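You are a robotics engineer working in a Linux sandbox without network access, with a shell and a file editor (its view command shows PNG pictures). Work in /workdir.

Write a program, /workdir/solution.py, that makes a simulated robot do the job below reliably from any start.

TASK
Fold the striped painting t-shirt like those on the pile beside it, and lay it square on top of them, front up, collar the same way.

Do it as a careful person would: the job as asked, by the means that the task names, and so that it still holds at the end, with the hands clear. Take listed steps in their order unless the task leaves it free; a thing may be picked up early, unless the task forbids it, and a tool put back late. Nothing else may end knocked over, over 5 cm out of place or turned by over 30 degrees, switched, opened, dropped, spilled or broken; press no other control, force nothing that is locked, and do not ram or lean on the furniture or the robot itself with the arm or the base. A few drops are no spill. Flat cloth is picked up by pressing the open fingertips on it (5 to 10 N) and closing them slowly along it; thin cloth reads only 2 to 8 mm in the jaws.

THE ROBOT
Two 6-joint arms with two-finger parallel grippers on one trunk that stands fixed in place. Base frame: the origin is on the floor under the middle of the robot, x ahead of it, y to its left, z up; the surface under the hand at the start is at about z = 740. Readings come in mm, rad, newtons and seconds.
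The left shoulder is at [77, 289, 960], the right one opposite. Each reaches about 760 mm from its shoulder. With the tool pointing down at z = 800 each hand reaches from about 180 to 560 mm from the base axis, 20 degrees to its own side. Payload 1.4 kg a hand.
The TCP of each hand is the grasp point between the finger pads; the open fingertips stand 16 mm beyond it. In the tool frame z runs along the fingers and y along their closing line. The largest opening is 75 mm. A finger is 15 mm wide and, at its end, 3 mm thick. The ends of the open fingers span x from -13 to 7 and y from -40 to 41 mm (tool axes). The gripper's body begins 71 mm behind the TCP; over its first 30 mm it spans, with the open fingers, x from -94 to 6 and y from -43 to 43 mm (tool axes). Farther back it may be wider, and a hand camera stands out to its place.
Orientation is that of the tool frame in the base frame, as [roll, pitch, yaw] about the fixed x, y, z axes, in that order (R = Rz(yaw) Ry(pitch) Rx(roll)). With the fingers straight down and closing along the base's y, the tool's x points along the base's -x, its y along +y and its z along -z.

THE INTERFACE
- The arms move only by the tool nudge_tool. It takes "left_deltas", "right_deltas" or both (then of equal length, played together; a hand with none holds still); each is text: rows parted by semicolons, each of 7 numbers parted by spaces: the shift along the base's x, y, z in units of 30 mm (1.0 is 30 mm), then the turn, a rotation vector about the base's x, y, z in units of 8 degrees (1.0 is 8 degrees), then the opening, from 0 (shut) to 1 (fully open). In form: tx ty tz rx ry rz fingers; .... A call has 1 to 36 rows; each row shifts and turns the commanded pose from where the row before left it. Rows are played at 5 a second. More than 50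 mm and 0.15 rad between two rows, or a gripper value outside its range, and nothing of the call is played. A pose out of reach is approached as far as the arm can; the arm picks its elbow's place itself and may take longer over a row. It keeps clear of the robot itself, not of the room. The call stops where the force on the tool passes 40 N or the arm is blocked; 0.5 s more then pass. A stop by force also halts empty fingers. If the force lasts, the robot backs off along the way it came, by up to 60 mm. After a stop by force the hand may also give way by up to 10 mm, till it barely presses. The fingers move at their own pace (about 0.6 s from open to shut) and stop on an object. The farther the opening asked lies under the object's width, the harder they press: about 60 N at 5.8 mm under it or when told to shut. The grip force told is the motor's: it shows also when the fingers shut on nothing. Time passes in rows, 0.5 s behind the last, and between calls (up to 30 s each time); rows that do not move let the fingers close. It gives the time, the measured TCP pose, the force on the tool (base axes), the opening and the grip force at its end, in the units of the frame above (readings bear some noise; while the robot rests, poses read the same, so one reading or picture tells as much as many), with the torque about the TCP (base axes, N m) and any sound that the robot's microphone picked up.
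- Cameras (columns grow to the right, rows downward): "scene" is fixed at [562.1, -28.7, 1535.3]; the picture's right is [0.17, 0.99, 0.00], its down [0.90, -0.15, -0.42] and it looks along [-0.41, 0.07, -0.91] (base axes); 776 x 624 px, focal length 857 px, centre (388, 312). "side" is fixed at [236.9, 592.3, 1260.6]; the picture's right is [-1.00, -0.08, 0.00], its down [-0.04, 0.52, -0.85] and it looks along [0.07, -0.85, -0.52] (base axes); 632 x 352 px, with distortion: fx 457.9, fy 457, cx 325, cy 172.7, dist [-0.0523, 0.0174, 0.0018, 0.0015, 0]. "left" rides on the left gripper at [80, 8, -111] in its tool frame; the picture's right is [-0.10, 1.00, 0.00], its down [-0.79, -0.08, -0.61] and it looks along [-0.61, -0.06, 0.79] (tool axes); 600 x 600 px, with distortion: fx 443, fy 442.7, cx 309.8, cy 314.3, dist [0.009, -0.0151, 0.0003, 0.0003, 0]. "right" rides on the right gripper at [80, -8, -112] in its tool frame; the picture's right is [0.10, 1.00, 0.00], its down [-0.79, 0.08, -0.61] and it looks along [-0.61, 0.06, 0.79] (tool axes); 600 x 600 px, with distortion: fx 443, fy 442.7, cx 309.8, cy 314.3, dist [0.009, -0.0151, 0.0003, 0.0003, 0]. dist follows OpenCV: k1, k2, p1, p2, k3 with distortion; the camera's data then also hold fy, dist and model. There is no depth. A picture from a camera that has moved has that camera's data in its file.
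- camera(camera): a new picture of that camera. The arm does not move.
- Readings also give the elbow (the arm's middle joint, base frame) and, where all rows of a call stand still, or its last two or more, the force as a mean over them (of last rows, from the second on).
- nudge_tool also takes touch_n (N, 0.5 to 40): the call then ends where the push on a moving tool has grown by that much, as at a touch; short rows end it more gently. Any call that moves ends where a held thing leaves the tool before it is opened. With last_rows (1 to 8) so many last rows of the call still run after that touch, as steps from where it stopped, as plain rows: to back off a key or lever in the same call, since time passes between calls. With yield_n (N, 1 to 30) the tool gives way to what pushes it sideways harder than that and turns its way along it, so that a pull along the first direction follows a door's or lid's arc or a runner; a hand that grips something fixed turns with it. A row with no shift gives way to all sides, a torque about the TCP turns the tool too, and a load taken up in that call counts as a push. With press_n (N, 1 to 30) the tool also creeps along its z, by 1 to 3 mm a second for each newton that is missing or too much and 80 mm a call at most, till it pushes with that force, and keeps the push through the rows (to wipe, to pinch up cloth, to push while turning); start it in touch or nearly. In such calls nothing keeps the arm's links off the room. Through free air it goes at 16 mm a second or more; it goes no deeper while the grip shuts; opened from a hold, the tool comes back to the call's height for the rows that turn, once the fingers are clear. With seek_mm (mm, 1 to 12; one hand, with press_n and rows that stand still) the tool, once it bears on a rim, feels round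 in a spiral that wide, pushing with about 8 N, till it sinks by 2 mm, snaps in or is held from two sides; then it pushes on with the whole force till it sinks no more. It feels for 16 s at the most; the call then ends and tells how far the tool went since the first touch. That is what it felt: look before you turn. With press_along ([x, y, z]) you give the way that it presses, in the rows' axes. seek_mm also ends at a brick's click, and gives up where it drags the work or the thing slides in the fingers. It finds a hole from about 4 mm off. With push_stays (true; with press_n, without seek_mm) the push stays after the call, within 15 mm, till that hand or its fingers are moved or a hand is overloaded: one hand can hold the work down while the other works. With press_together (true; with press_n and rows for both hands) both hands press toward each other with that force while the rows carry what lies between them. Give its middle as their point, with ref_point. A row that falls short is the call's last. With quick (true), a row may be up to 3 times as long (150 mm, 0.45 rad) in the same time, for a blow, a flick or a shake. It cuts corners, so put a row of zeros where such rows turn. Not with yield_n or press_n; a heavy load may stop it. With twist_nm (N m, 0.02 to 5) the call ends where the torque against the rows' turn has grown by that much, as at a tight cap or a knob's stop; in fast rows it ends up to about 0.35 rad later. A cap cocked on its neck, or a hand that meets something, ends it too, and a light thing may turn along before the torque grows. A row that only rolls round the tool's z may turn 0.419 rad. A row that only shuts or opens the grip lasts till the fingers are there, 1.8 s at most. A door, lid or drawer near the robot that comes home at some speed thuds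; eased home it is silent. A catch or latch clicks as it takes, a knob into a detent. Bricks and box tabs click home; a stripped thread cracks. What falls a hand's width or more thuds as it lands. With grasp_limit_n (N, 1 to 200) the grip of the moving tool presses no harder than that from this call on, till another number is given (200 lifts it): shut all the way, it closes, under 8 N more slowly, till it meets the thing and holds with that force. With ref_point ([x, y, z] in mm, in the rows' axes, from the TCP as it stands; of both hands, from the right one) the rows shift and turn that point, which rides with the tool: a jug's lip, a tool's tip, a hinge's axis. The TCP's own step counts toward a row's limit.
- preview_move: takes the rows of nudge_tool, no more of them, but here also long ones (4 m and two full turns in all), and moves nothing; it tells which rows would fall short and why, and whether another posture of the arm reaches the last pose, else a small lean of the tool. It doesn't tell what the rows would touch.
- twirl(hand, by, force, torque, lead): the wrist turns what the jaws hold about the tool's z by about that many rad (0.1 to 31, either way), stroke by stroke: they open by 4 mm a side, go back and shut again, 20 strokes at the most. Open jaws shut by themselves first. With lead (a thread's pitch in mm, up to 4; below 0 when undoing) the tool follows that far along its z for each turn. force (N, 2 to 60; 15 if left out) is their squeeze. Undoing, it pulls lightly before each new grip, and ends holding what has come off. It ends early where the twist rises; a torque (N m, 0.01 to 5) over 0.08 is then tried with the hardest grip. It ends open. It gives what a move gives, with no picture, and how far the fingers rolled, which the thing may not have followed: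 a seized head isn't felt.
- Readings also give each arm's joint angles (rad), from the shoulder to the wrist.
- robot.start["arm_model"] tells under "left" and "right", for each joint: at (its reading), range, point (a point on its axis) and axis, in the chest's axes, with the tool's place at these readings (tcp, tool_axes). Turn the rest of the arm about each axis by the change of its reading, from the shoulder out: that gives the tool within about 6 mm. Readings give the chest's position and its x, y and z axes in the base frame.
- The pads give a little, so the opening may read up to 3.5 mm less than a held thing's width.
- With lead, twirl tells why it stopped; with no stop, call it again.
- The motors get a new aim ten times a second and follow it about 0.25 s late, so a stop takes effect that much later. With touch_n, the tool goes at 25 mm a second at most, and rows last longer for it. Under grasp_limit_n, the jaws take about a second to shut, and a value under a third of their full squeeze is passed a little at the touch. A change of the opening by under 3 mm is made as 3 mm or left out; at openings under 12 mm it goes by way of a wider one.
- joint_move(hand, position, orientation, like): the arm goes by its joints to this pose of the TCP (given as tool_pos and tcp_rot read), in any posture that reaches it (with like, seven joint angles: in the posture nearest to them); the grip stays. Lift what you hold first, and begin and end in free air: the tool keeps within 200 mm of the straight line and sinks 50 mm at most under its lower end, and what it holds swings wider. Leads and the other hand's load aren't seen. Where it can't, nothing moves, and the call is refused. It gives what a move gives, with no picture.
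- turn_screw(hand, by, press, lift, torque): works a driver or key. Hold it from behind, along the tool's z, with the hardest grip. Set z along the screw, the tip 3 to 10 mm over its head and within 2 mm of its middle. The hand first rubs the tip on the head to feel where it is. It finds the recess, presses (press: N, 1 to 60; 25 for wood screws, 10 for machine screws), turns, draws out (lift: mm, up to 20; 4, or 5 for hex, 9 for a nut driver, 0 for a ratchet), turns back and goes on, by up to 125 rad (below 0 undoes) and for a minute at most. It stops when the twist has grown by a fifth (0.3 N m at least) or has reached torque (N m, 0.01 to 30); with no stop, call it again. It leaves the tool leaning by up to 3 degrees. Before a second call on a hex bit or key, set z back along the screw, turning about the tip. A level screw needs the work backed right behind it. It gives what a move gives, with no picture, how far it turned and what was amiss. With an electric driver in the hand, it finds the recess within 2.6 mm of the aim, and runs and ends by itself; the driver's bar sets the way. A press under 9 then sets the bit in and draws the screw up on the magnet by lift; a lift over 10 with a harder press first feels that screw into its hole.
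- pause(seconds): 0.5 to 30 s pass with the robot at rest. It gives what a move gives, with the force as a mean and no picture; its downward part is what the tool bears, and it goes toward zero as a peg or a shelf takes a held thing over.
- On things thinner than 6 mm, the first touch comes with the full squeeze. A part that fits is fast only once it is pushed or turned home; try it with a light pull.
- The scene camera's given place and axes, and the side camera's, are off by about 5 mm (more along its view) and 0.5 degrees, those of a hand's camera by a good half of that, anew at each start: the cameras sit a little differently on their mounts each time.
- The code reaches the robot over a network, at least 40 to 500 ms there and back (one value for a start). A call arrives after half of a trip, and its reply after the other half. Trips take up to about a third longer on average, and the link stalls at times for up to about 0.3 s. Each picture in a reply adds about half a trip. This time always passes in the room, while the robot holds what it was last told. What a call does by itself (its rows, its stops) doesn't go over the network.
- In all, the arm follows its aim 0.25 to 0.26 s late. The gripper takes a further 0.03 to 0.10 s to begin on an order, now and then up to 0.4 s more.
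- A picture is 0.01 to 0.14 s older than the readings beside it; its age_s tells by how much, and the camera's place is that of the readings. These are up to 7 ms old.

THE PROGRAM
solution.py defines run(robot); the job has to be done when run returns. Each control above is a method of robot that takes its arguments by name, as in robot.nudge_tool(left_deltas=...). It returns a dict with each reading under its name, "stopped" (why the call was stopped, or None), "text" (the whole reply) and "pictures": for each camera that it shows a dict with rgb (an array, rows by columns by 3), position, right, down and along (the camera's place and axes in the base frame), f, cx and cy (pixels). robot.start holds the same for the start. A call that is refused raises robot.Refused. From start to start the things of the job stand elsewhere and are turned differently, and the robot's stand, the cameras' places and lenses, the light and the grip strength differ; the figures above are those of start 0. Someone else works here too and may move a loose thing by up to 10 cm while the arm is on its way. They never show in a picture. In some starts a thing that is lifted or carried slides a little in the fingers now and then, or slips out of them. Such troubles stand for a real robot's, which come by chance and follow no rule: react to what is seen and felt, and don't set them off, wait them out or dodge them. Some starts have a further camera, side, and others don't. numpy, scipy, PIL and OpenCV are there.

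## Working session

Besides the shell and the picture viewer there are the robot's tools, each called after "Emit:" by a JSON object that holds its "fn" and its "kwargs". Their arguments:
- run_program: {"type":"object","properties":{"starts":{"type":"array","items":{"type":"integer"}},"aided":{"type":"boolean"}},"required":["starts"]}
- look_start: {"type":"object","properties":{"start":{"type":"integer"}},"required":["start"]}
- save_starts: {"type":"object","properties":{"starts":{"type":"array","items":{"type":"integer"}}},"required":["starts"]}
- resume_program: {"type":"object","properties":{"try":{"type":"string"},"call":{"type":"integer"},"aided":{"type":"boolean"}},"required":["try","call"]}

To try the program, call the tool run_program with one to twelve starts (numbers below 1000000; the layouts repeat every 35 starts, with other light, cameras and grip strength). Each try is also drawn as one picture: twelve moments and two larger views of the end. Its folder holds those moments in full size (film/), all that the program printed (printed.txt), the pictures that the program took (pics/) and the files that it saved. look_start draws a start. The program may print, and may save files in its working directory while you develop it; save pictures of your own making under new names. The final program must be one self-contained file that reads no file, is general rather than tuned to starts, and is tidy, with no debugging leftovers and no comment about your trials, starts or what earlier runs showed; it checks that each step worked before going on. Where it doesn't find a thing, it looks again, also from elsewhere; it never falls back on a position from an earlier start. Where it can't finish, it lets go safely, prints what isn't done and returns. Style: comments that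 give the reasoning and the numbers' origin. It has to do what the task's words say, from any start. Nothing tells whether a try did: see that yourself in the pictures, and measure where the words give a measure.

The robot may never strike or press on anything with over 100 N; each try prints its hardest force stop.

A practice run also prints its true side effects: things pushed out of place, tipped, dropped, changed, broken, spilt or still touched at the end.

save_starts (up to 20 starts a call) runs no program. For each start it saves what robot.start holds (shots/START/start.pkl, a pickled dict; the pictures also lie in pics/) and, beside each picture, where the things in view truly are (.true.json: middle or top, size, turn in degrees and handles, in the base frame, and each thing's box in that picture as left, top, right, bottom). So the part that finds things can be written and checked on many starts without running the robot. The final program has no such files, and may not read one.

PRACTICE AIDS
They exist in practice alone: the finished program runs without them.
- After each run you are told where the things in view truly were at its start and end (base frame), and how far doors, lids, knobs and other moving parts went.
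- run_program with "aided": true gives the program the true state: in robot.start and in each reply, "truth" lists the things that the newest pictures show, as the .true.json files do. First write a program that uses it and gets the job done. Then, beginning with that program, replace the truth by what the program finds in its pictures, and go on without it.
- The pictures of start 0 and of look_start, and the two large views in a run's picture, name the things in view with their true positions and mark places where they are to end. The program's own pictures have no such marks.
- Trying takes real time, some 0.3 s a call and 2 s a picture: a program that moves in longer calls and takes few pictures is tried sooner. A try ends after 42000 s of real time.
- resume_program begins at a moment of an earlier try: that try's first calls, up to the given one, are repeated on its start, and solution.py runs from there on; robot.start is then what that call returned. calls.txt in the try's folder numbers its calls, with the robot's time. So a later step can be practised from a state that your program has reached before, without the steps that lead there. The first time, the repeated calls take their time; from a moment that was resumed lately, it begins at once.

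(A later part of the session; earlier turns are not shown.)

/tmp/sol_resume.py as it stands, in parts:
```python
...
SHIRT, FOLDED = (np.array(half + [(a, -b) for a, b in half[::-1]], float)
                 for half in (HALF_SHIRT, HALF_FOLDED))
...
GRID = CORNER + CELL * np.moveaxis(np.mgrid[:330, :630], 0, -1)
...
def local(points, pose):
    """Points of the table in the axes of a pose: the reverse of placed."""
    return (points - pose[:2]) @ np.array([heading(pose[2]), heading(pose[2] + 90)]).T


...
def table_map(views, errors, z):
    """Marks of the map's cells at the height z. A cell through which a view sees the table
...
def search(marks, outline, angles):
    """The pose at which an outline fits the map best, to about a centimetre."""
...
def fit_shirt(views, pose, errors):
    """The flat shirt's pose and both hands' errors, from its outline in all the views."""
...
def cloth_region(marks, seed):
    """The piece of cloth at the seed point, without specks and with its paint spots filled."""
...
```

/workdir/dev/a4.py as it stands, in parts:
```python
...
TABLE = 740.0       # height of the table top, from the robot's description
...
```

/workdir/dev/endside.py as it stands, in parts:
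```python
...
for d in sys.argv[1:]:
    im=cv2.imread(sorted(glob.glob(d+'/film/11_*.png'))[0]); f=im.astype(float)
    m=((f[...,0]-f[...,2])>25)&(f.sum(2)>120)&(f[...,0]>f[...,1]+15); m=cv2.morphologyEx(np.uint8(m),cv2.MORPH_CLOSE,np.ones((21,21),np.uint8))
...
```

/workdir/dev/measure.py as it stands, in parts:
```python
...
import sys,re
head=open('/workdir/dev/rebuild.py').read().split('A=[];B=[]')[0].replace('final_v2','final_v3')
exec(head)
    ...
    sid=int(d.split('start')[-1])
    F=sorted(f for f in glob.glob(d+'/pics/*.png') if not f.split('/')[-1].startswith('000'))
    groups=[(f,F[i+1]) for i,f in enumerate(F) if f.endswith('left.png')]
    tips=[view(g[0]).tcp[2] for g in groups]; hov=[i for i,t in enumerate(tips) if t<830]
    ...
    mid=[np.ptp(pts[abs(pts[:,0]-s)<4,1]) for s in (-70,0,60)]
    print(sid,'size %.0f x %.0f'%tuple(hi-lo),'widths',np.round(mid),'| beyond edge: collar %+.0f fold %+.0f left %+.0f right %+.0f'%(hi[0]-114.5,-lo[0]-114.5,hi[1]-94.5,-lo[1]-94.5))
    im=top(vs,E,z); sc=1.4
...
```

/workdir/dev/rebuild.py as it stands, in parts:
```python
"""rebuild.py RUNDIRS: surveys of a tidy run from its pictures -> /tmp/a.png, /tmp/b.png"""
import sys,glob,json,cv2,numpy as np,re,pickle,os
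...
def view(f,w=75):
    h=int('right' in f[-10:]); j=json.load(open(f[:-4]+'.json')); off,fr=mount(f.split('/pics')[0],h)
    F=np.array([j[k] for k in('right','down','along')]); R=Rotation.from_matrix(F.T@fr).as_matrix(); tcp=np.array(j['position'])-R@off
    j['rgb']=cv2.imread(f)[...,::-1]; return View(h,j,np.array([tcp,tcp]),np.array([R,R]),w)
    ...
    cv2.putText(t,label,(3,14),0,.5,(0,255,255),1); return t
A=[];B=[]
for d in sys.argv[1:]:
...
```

View /tmp/a.png

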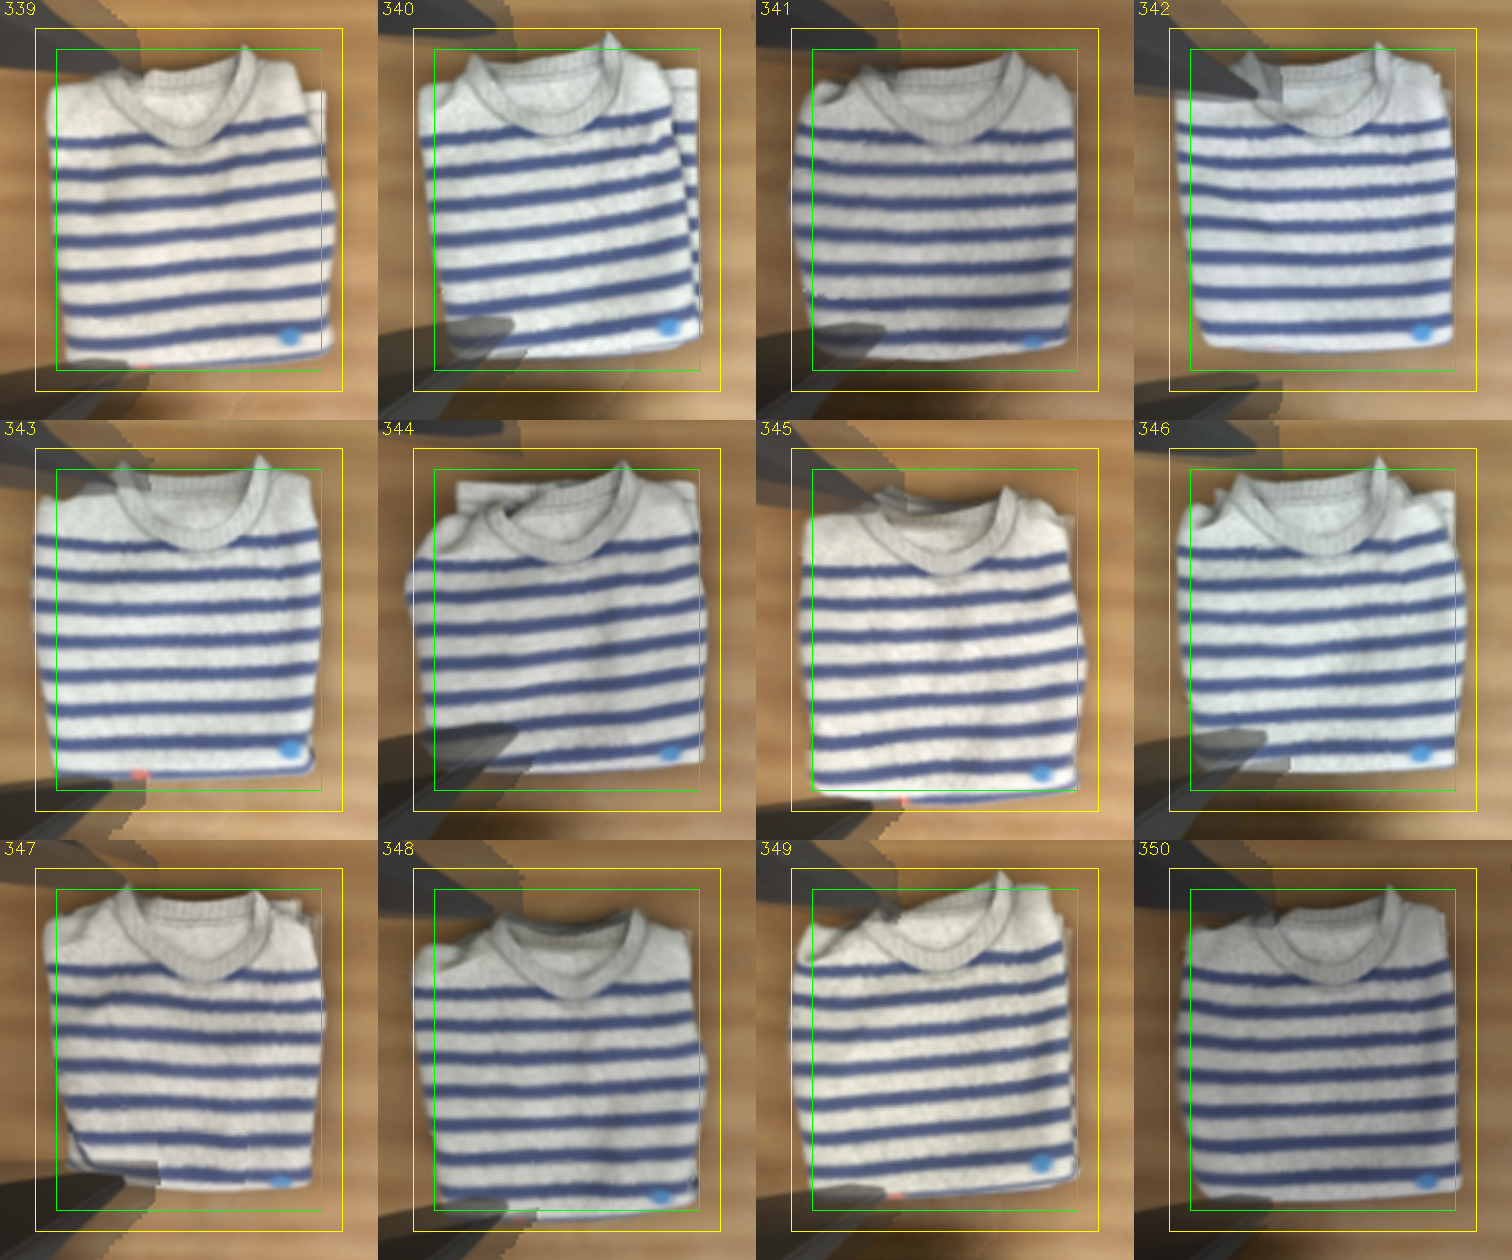

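View /tmp/c.png

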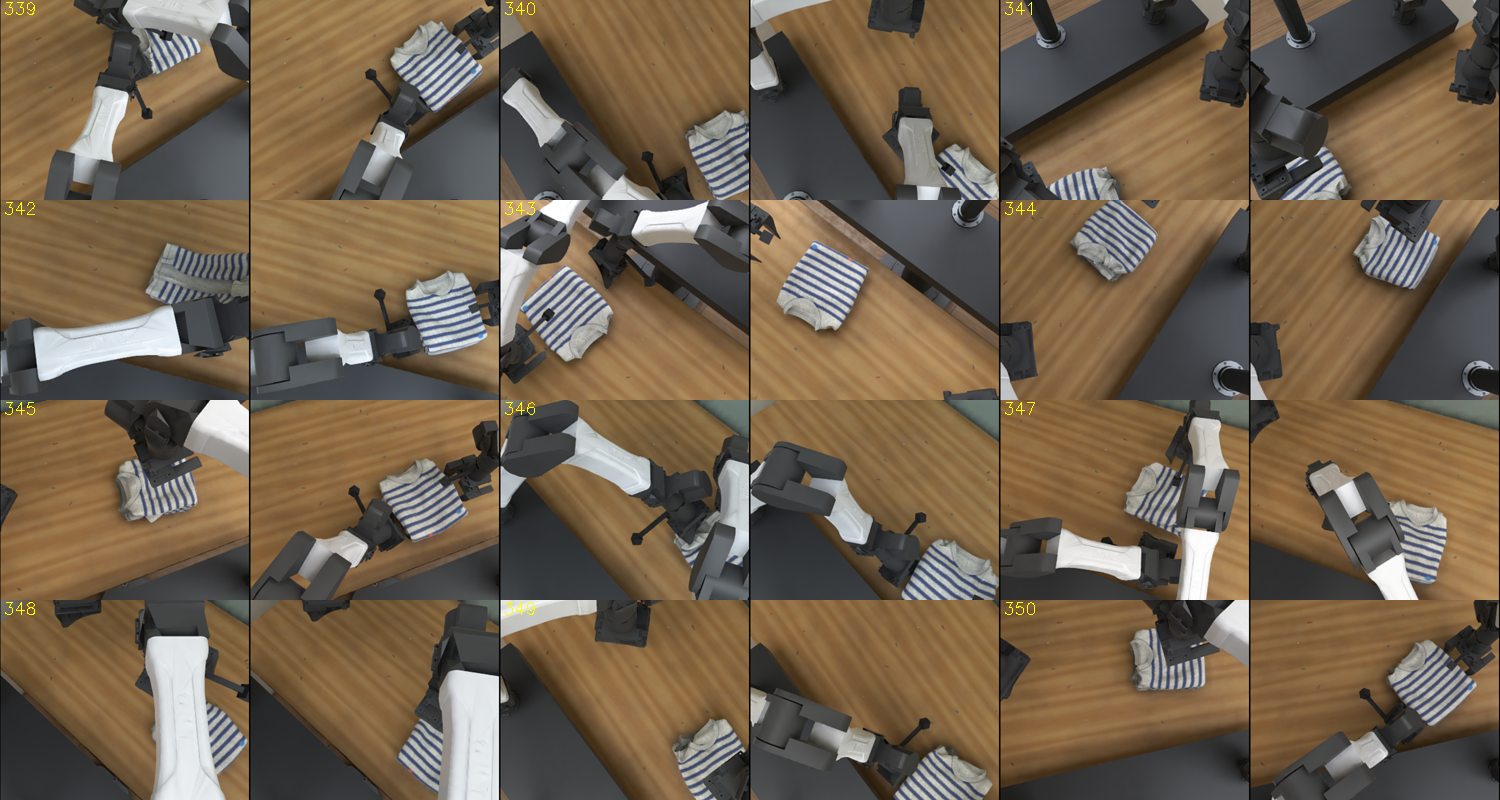

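```bash
cd /workdir && cat shots/0/pics/*scene.true.json | head -60; ls runs/035_start184/pics | grep true | tail -3
```

```text
{"time_s": 0.0, "things": [{"name": "striped t-shirt", "centre": [445.0, 49.0, 742.0], "corners": [[195.0, 185.0, 742.0], [236.0, -145.0, 742.0], [590.0, -187.0, 743.0], [528.0, 313.0, 743.0]], "top_z": 748.0, "own_corners": [[195.0, 185.0, 742.0], [236.0, -145.0, 742.0], [590.0, -187.0, 743.0], [528.0, 313.0, 743.0]], "lies_open": 1.0, "neck": [646.0, 74.0, 742.0], "box": [213, 302, 760, 624]}, {"name": "folded striped t-shirt", "centre": [330.0, -425.0, 771.0], "size": [189.0, 229.0, 21.0], "yaw": -89.0, "tilt": 0, "foot_top_z": [761.0, 782.0], "box": [0, 516, 5, 592]}, {"name": "folded striped t-shirt", "centre": [340.0, -421.0, 750.0], "size": [189.0, 229.0, 21.0], "yaw": -91.0, "tilt": 0, "foot_top_z": [738.0, 762.0], "box": [0, 394, 18, 613]}]}# notes (dev)
```

```bash
cd /workdir && cat > dev/leftside.py <<'E'
"""leftside.py RUNS: the check views of the finished stack (raw crops) -> /tmp/b.png"""
import sys,glob,json,cv2,numpy as np
L=[]
for d in sys.argv[1:]:
    F=sorted(f for f in glob.glob(d+'/pics/*.png') if not f.split('/')[-1].startswith('000'))
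    k=max(i for i,f in enumerate(F) if f.endswith('left.png'))
    f=F[k+3]; im=cv2.imread(f); g=im.astype(float)
    m=((g[...,0]-g[...,2])>20)&(g.sum(2)>120)&(g[...,0]>g[...,1]+12); m=cv2.morphologyEx(np.uint8(m),cv2.MORPH_CLOSE,np.ones((31,31),np.uint8))
    n,l,st,c=cv2.connectedComponentsWithStats(m); x,y=c[1+st[1:,4].argmax()].astype(int)
    p=cv2.copyMakeBorder(im,190,190,190,190,0); t=cv2.resize(p[y:y+380,x:x+380],(420,420),interpolation=cv2.INTER_CUBIC)
    cv2.putText(t,d[-3:],(4,16),0,.6,(0,255,255),2); L.append(t); print(d[-3:],f[-13:],np.round(json.load(open(f[:-4]+'.json'))['position']))
while len(L)%4: L.append(0*L[0])
cv2.imwrite('/tmp/b.png',np.vstack([np.hstack(L[i:i+4]) for i in range(0,len(L),4)]))
E
python3 dev/leftside.py runs/036_*
```

```text
339 163_right.png [ 358. -202. 1174.]
340 117_right.png [ 368. -189. 1171.]
341 136_right.png [ 380. -192. 1173.]
342 141_right.png [ 365. -174. 1180.]
343 120_right.png [ 368. -183. 1176.]
344 141_right.png [ 375. -203. 1177.]
345 119_right.png [ 370. -193. 1173.]
346 161_right.png [ 367. -182. 1173.]
347 123_right.png [ 371. -181. 1180.]
348 137_right.png [ 375. -183. 1182.]
349 138_right.png [ 364. -207. 1178.]
350 139_right.png [ 362. -200. 1177.]
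```

View /tmp/b.png

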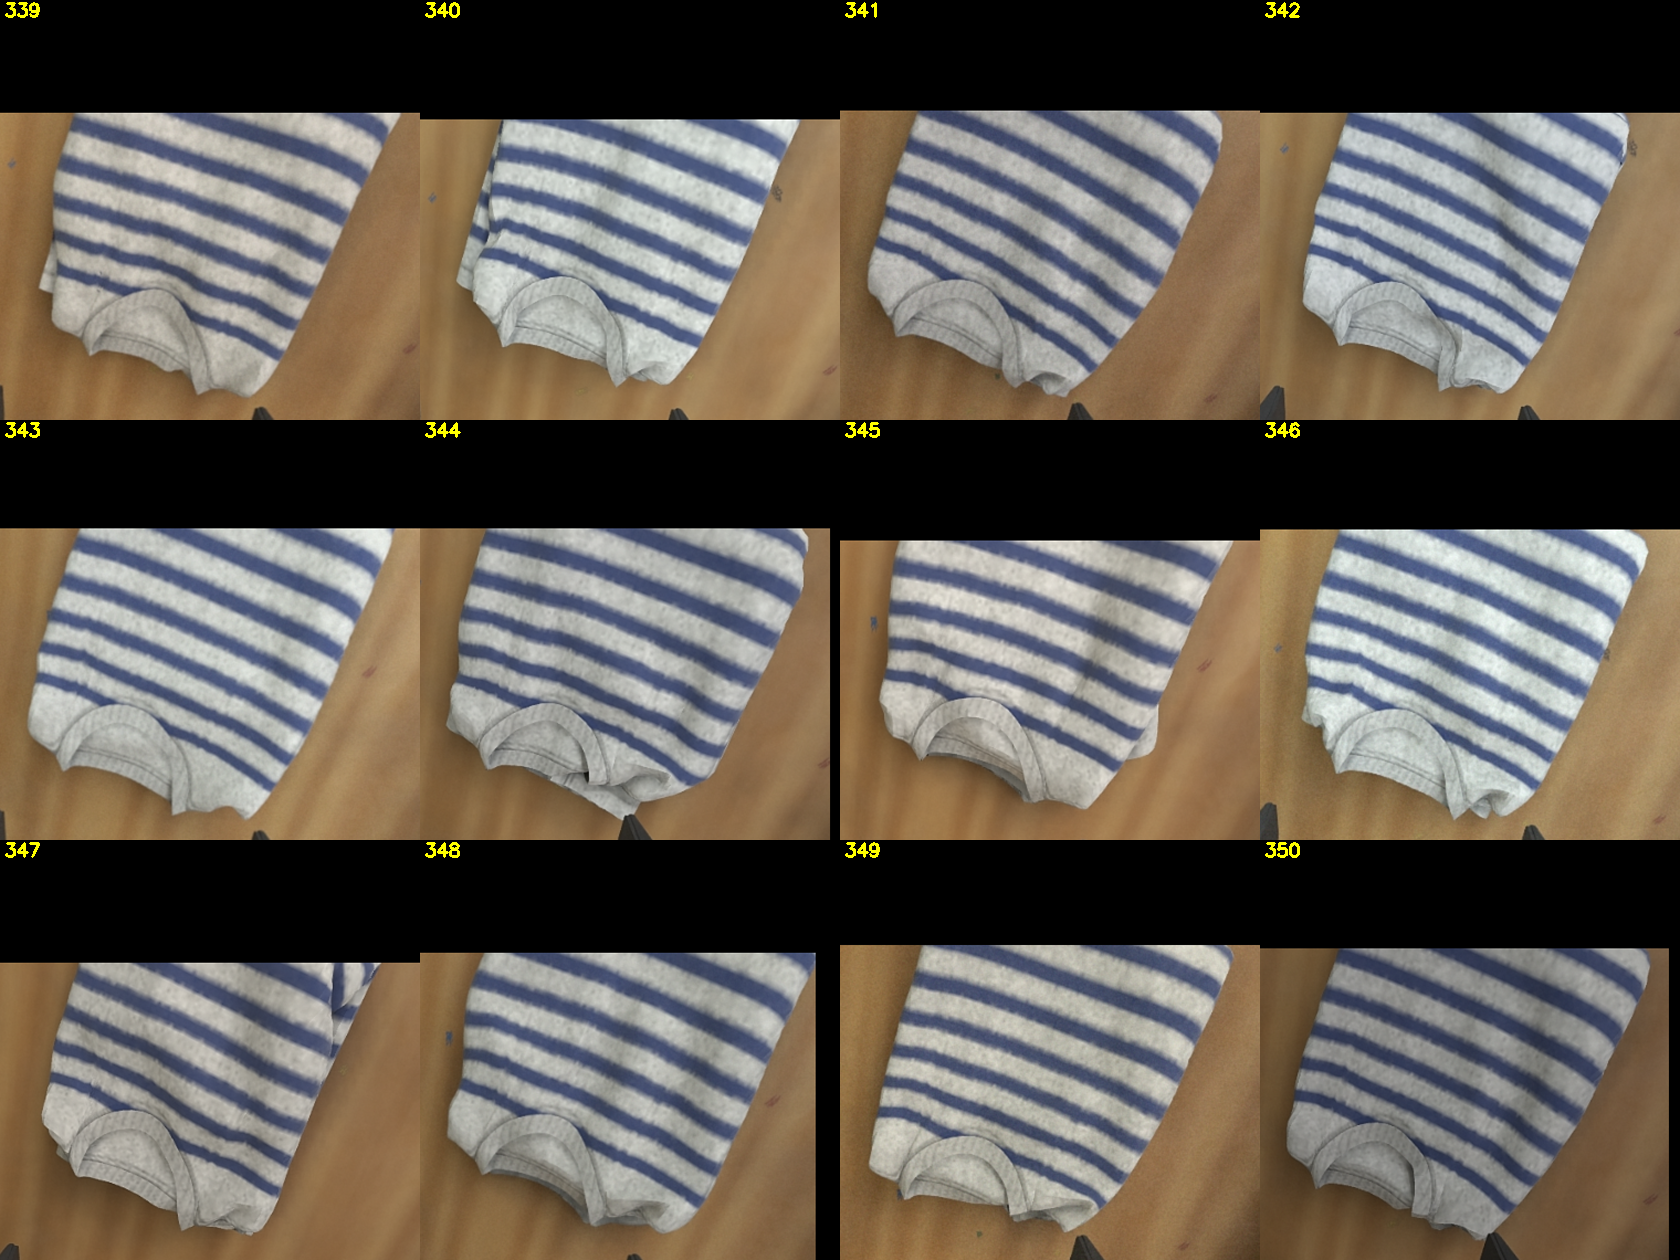

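```bash
cd /workdir && python3 - <<'E' 2>&1 | tail -14
import sys
exec(open('/workdir/dev/rebuild.py').read().split('A=[];B=[]')[0].replace('final_v2','final_v3'))
START={339:(330,-425),340:(330,-375),341:(330,-375),342:(330,-425),343:(380,-475),344:(330,-425),345:(380,-475),346:(330,-375),347:(330,-525),348:(380,-475),349:(330,-375),350:(330,-425)}
for d in sorted(glob.glob('runs/036_*')):
    sid=int(d[-3:])
    F=sorted(f for f in glob.glob(d+'/pics/*.png') if not f.split('/')[-1].startswith('000'))
    groups=[(f,F[i+1]) for i,f in enumerate(F) if f.endswith('left.png')]
    tips=[view(g[0]).tcp[2] for g in groups]; hov=[i for i,t in enumerate(tips) if t<830]
    cal=[view(f) for g in groups[hov[0]-3:hov[0]] for f in g]; E=np.zeros((2,12))
    pose=search(table_map(cal[:2],E,TABLE+2),SHIRT,range(-180,180,6)); pose,E=fit_shirt(cal,*fit_shirt(cal,pose,E)); pose,E=fit_shirt(cal+[view(f,46) for f in groups[hov[0]]],pose,E)
    k=F.index(groups[hov[-1]-1][1])   # the two pile views after the strip's survey
    k=[i for i in range(F.index(groups[hov[-2]][1]),len(F)-2) if F[i].endswith('right.png') and F[i+1].endswith('right.png')][0]
    vs=[view(f) for f in F[k+1:k+3]]; P=np.r_[START[sid],0.]
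    m=table_map(vs,E,773); m[GRID[...,1]>P[1]+135]=-1
    pts=local(GRID[cloth_region(m,P[:2])>0],P); lo,hi=pts.min(0),pts.max(0)
    print(sid,'untouched pile: size %.0f x %.0f'%tuple(hi-lo),'| beyond edge: collar %+.0f fold %+.0f left %+.0f right %+.0f'%(hi[0]-114.5,-lo[0]-114.5,hi[1]-94.5,-lo[1]-94.5))
E
```

```text
339 untouched pile: size 220 x 180 | beyond edge: collar -10 fold +2 left +0 right -10
340 untouched pile: size 220 x 182 | beyond edge: collar -6 fold -2 left +0 right -8
341 untouched pile: size 220 x 182 | beyond edge: collar -4 fold -4 left -2 right -6
342 untouched pile: size 220 x 178 | beyond edge: collar -4 fold -4 left -2 right -10
343 untouched pile: size 220 x 180 | beyond edge: collar -6 fold -2 left +4 right -14
344 untouched pile: size 222 x 182 | beyond edge: collar -4 fold -2 left +0 right -8
345 untouched pile: size 220 x 180 | beyond edge: collar -8 fold -0 left +0 right -10
346 untouched pile: size 220 x 182 | beyond edge: collar -4 fold -4 left -2 right -6
347 untouched pile: size 220 x 180 | beyond edge: collar +2 fold -10 left -4 right -6
348 untouched pile: size 218 x 180 | beyond edge: collar -10 fold -0 left +0 right -10
349 untouched pile: size 220 x 180 | beyond edge: collar -4 fold -4 left +0 right -10
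350 untouched pile: size 220 x 180 | beyond edge: collar -6 fold -2 left +0 right -10
```

```bash
cd /workdir && python3 - <<'E'
import json,glob,cv2,numpy as np
END={344:(337,-424,-90),345:(384,-474,-88),339:(335,-426,-91),350:(338,-427,-90)}
L=[]
for sid,(x,y,a) in END.items():
    d='runs/036_start%d'%sid; j=json.load(open(d+'/pics/000_scene.json')); im=cv2.imread(sorted(glob.glob(d+'/film/11_*.png'))[0]); s0=cv2.imread(d+'/pics/000_scene.png')
    print(sid,im.shape,s0.shape,np.round(j['position']),j.get('dist'))
    im=cv2.resize(im,s0.shape[1::-1],interpolation=cv2.INTER_CUBIC)
    P=np.array(j['position']); R=np.array([j[k] for k in('right','down','along')]); K=np.array([[j['f'],0,j['cx']],[0,j.get('fy',j['f']),j['cy']],[0,0,1]])
    sc=2.6; X,Y=np.meshgrid(140-np.arange(728)/sc,150-np.arange(400)/sc,indexing='ij'); t=np.radians(a+89)
    W=np.dstack([x+X*np.cos(t)-Y*np.sin(t),y+X*np.sin(t)+Y*np.cos(t),0*X+787]).reshape(-1,3)
    uv=cv2.projectPoints((W-P)@R.T,np.zeros(3),np.zeros(3),K,np.array(j.get('dist') or [0.]*5))[0].reshape(728,400,2)
    o=cv2.remap(im,np.float32(uv[...,0]),np.float32(uv[...,1]),cv2.INTER_CUBIC); o=np.uint8(255*(o/255)**.7)
    for m,c in((0,(0,255,0)),(15,(0,255,255)),(25,(0,0,255))): cv2.line(o,(int((150-94.5-m)*sc),0),(int((150-94.5-m)*sc),728),c,1)
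    cv2.putText(o,str(sid),(3,16),0,.6,(0,255,255),2); L.append(o)
cv2.imwrite('/tmp/c.png',np.hstack(L))
E
```

```text
344 (400, 640, 3) (624, 776, 3) [ 214.  100. 1586.] None
345 (400, 640, 3) (624, 776, 3) [ 154.   26. 1551.] None
339 (400, 640, 3) (624, 776, 3) [ 234.   64. 1590.] None
350 (400, 640, 3) (624, 776, 3) [ 168.    6. 1582.] None
```

View /tmp/c.png

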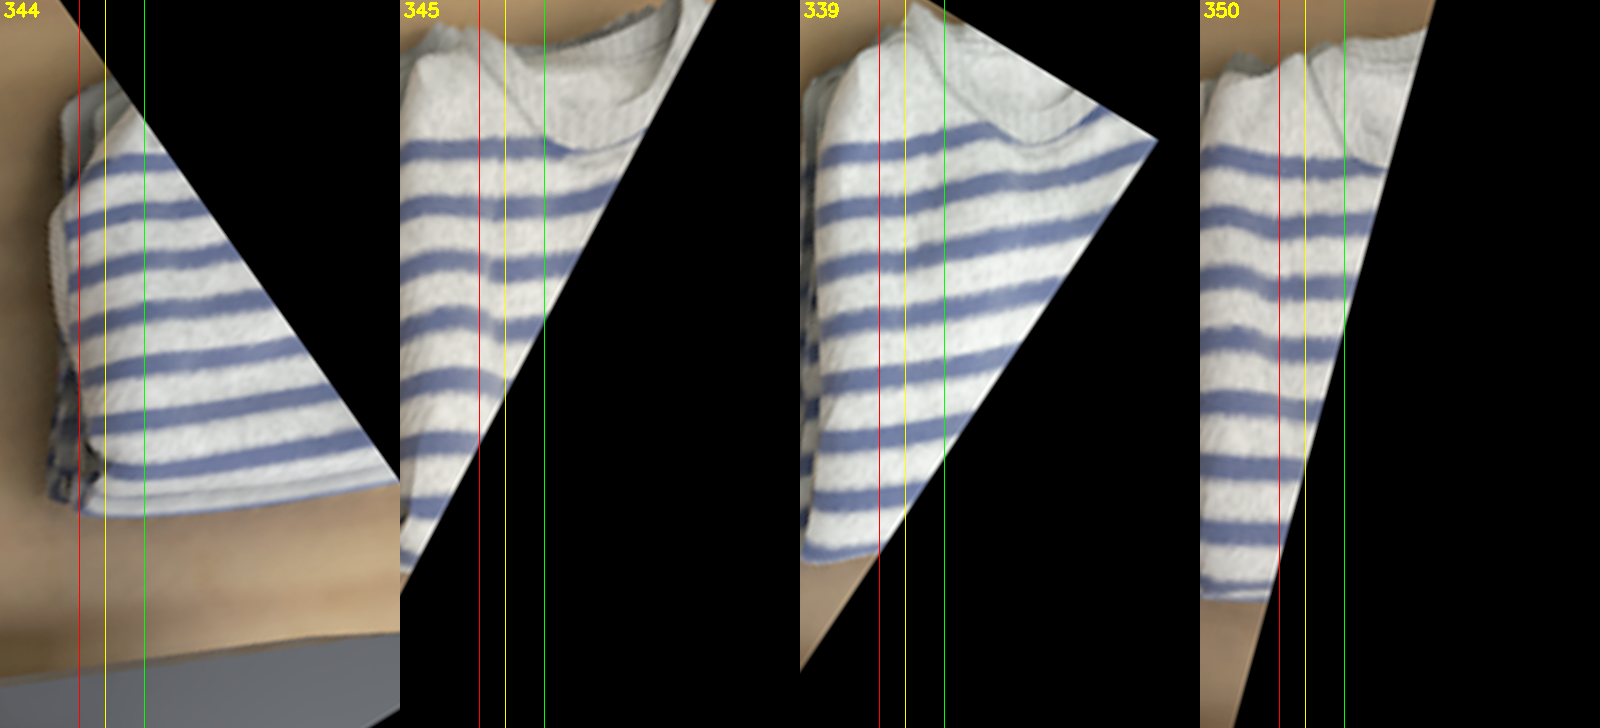

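```bash
cd /workdir && cat > dev/sidecheck.py <<'E'
import json,glob,cv2,numpy as np,sys,os
END={339:(335,-426,-91),342:(360,-424,-89),343:(374,-470,-88),344:(337,-424,-90),345:(384,-474,-88),350:(338,-427,-90),347:(337,-521,-90)}
if os.path.exists('/tmp/end.json'): END.update({int(k):v for k,v in json.load(open('/tmp/end.json')).items()})
L=[]
for d in sys.argv[1:]:
    sid=int(d[-3:]); x,y,a=END[sid]; j=json.load(open(d+'/pics/000_scene.json')); im=cv2.imread(sorted(glob.glob(d+'/film/11_*.png'))[0]); s0=cv2.imread(d+'/pics/000_scene.png'); f0=cv2.imread(sorted(glob.glob(d+'/film/00_*.png'))[0])
    S=cv2.SIFT_create(); k1,d1=S.detectAndCompute(s0,None); k2,d2=S.detectAndCompute(f0,None)
    m=[p for p,q in cv2.BFMatcher().knnMatch(d1,d2,k=2) if p.distance<.7*q.distance]
    A,inl=cv2.estimateAffinePartial2D(np.float32([k1[p.queryIdx].pt for p in m]),np.float32([k2[p.trainIdx].pt for p in m]),ransacReprojThreshold=1.5); print(sid,A.round(3).ravel(),inl.sum())
    P=np.array(j['position']); R=np.array([j[k] for k in('right','down','along')]); K=np.array([[j['f'],0,j['cx']],[0,j.get('fy',j['f']),j['cy']],[0,0,1]])
    sc=2.6; X,Y=np.meshgrid(140-np.arange(728)/sc,160-np.arange(320)/sc,indexing='ij'); t=np.radians(a+89)
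    W=np.dstack([x+X*np.cos(t)-Y*np.sin(t),y+X*np.sin(t)+Y*np.cos(t),0*X+787]).reshape(-1,3)
    uv=cv2.projectPoints((W-P)@R.T,np.zeros(3),np.zeros(3),K,np.array(j.get('dist') or [0.]*5))[0].reshape(728,320,2)@A[:,:2].T+A[:,2]
    o=cv2.remap(im,np.float32(uv[...,0]),np.float32(uv[...,1]),cv2.INTER_CUBIC); o=np.uint8(255*(o/255)**.7)
    for m,c in((0,(0,255,0)),(15,(0,255,255)),(25,(0,0,255))): cv2.line(o,(int((160-94.5-m)*sc),0),(int((160-94.5-m)*sc),728),c,1)
    cv2.putText(o,str(sid),(3,16),0,.6,(0,255,255),2); L.append(o)
cv2.imwrite('/tmp/c.png',np.hstack(L))
E
python3 dev/sidecheck.py runs/036_start{344,345,339,343,350}
```

```text
344 [ 6.4100e-01 -0.0000e+00  7.0815e+01  0.0000e+00  6.4100e-01 -6.8000e-02] 242
345 [ 6.41e-01  0.00e+00  7.09e+01 -0.00e+00  6.41e-01  3.30e-02] 292
339 [ 6.410e-01 -0.000e+00  7.086e+01  0.000e+00  6.410e-01 -3.300e-02] 268
343 [ 6.4100e-01 -0.0000e+00  7.0806e+01  0.0000e+00  6.4100e-01  3.1000e-02] 246
350 [ 0.641 -0.    70.83   0.     0.641 -0.083] 241
```

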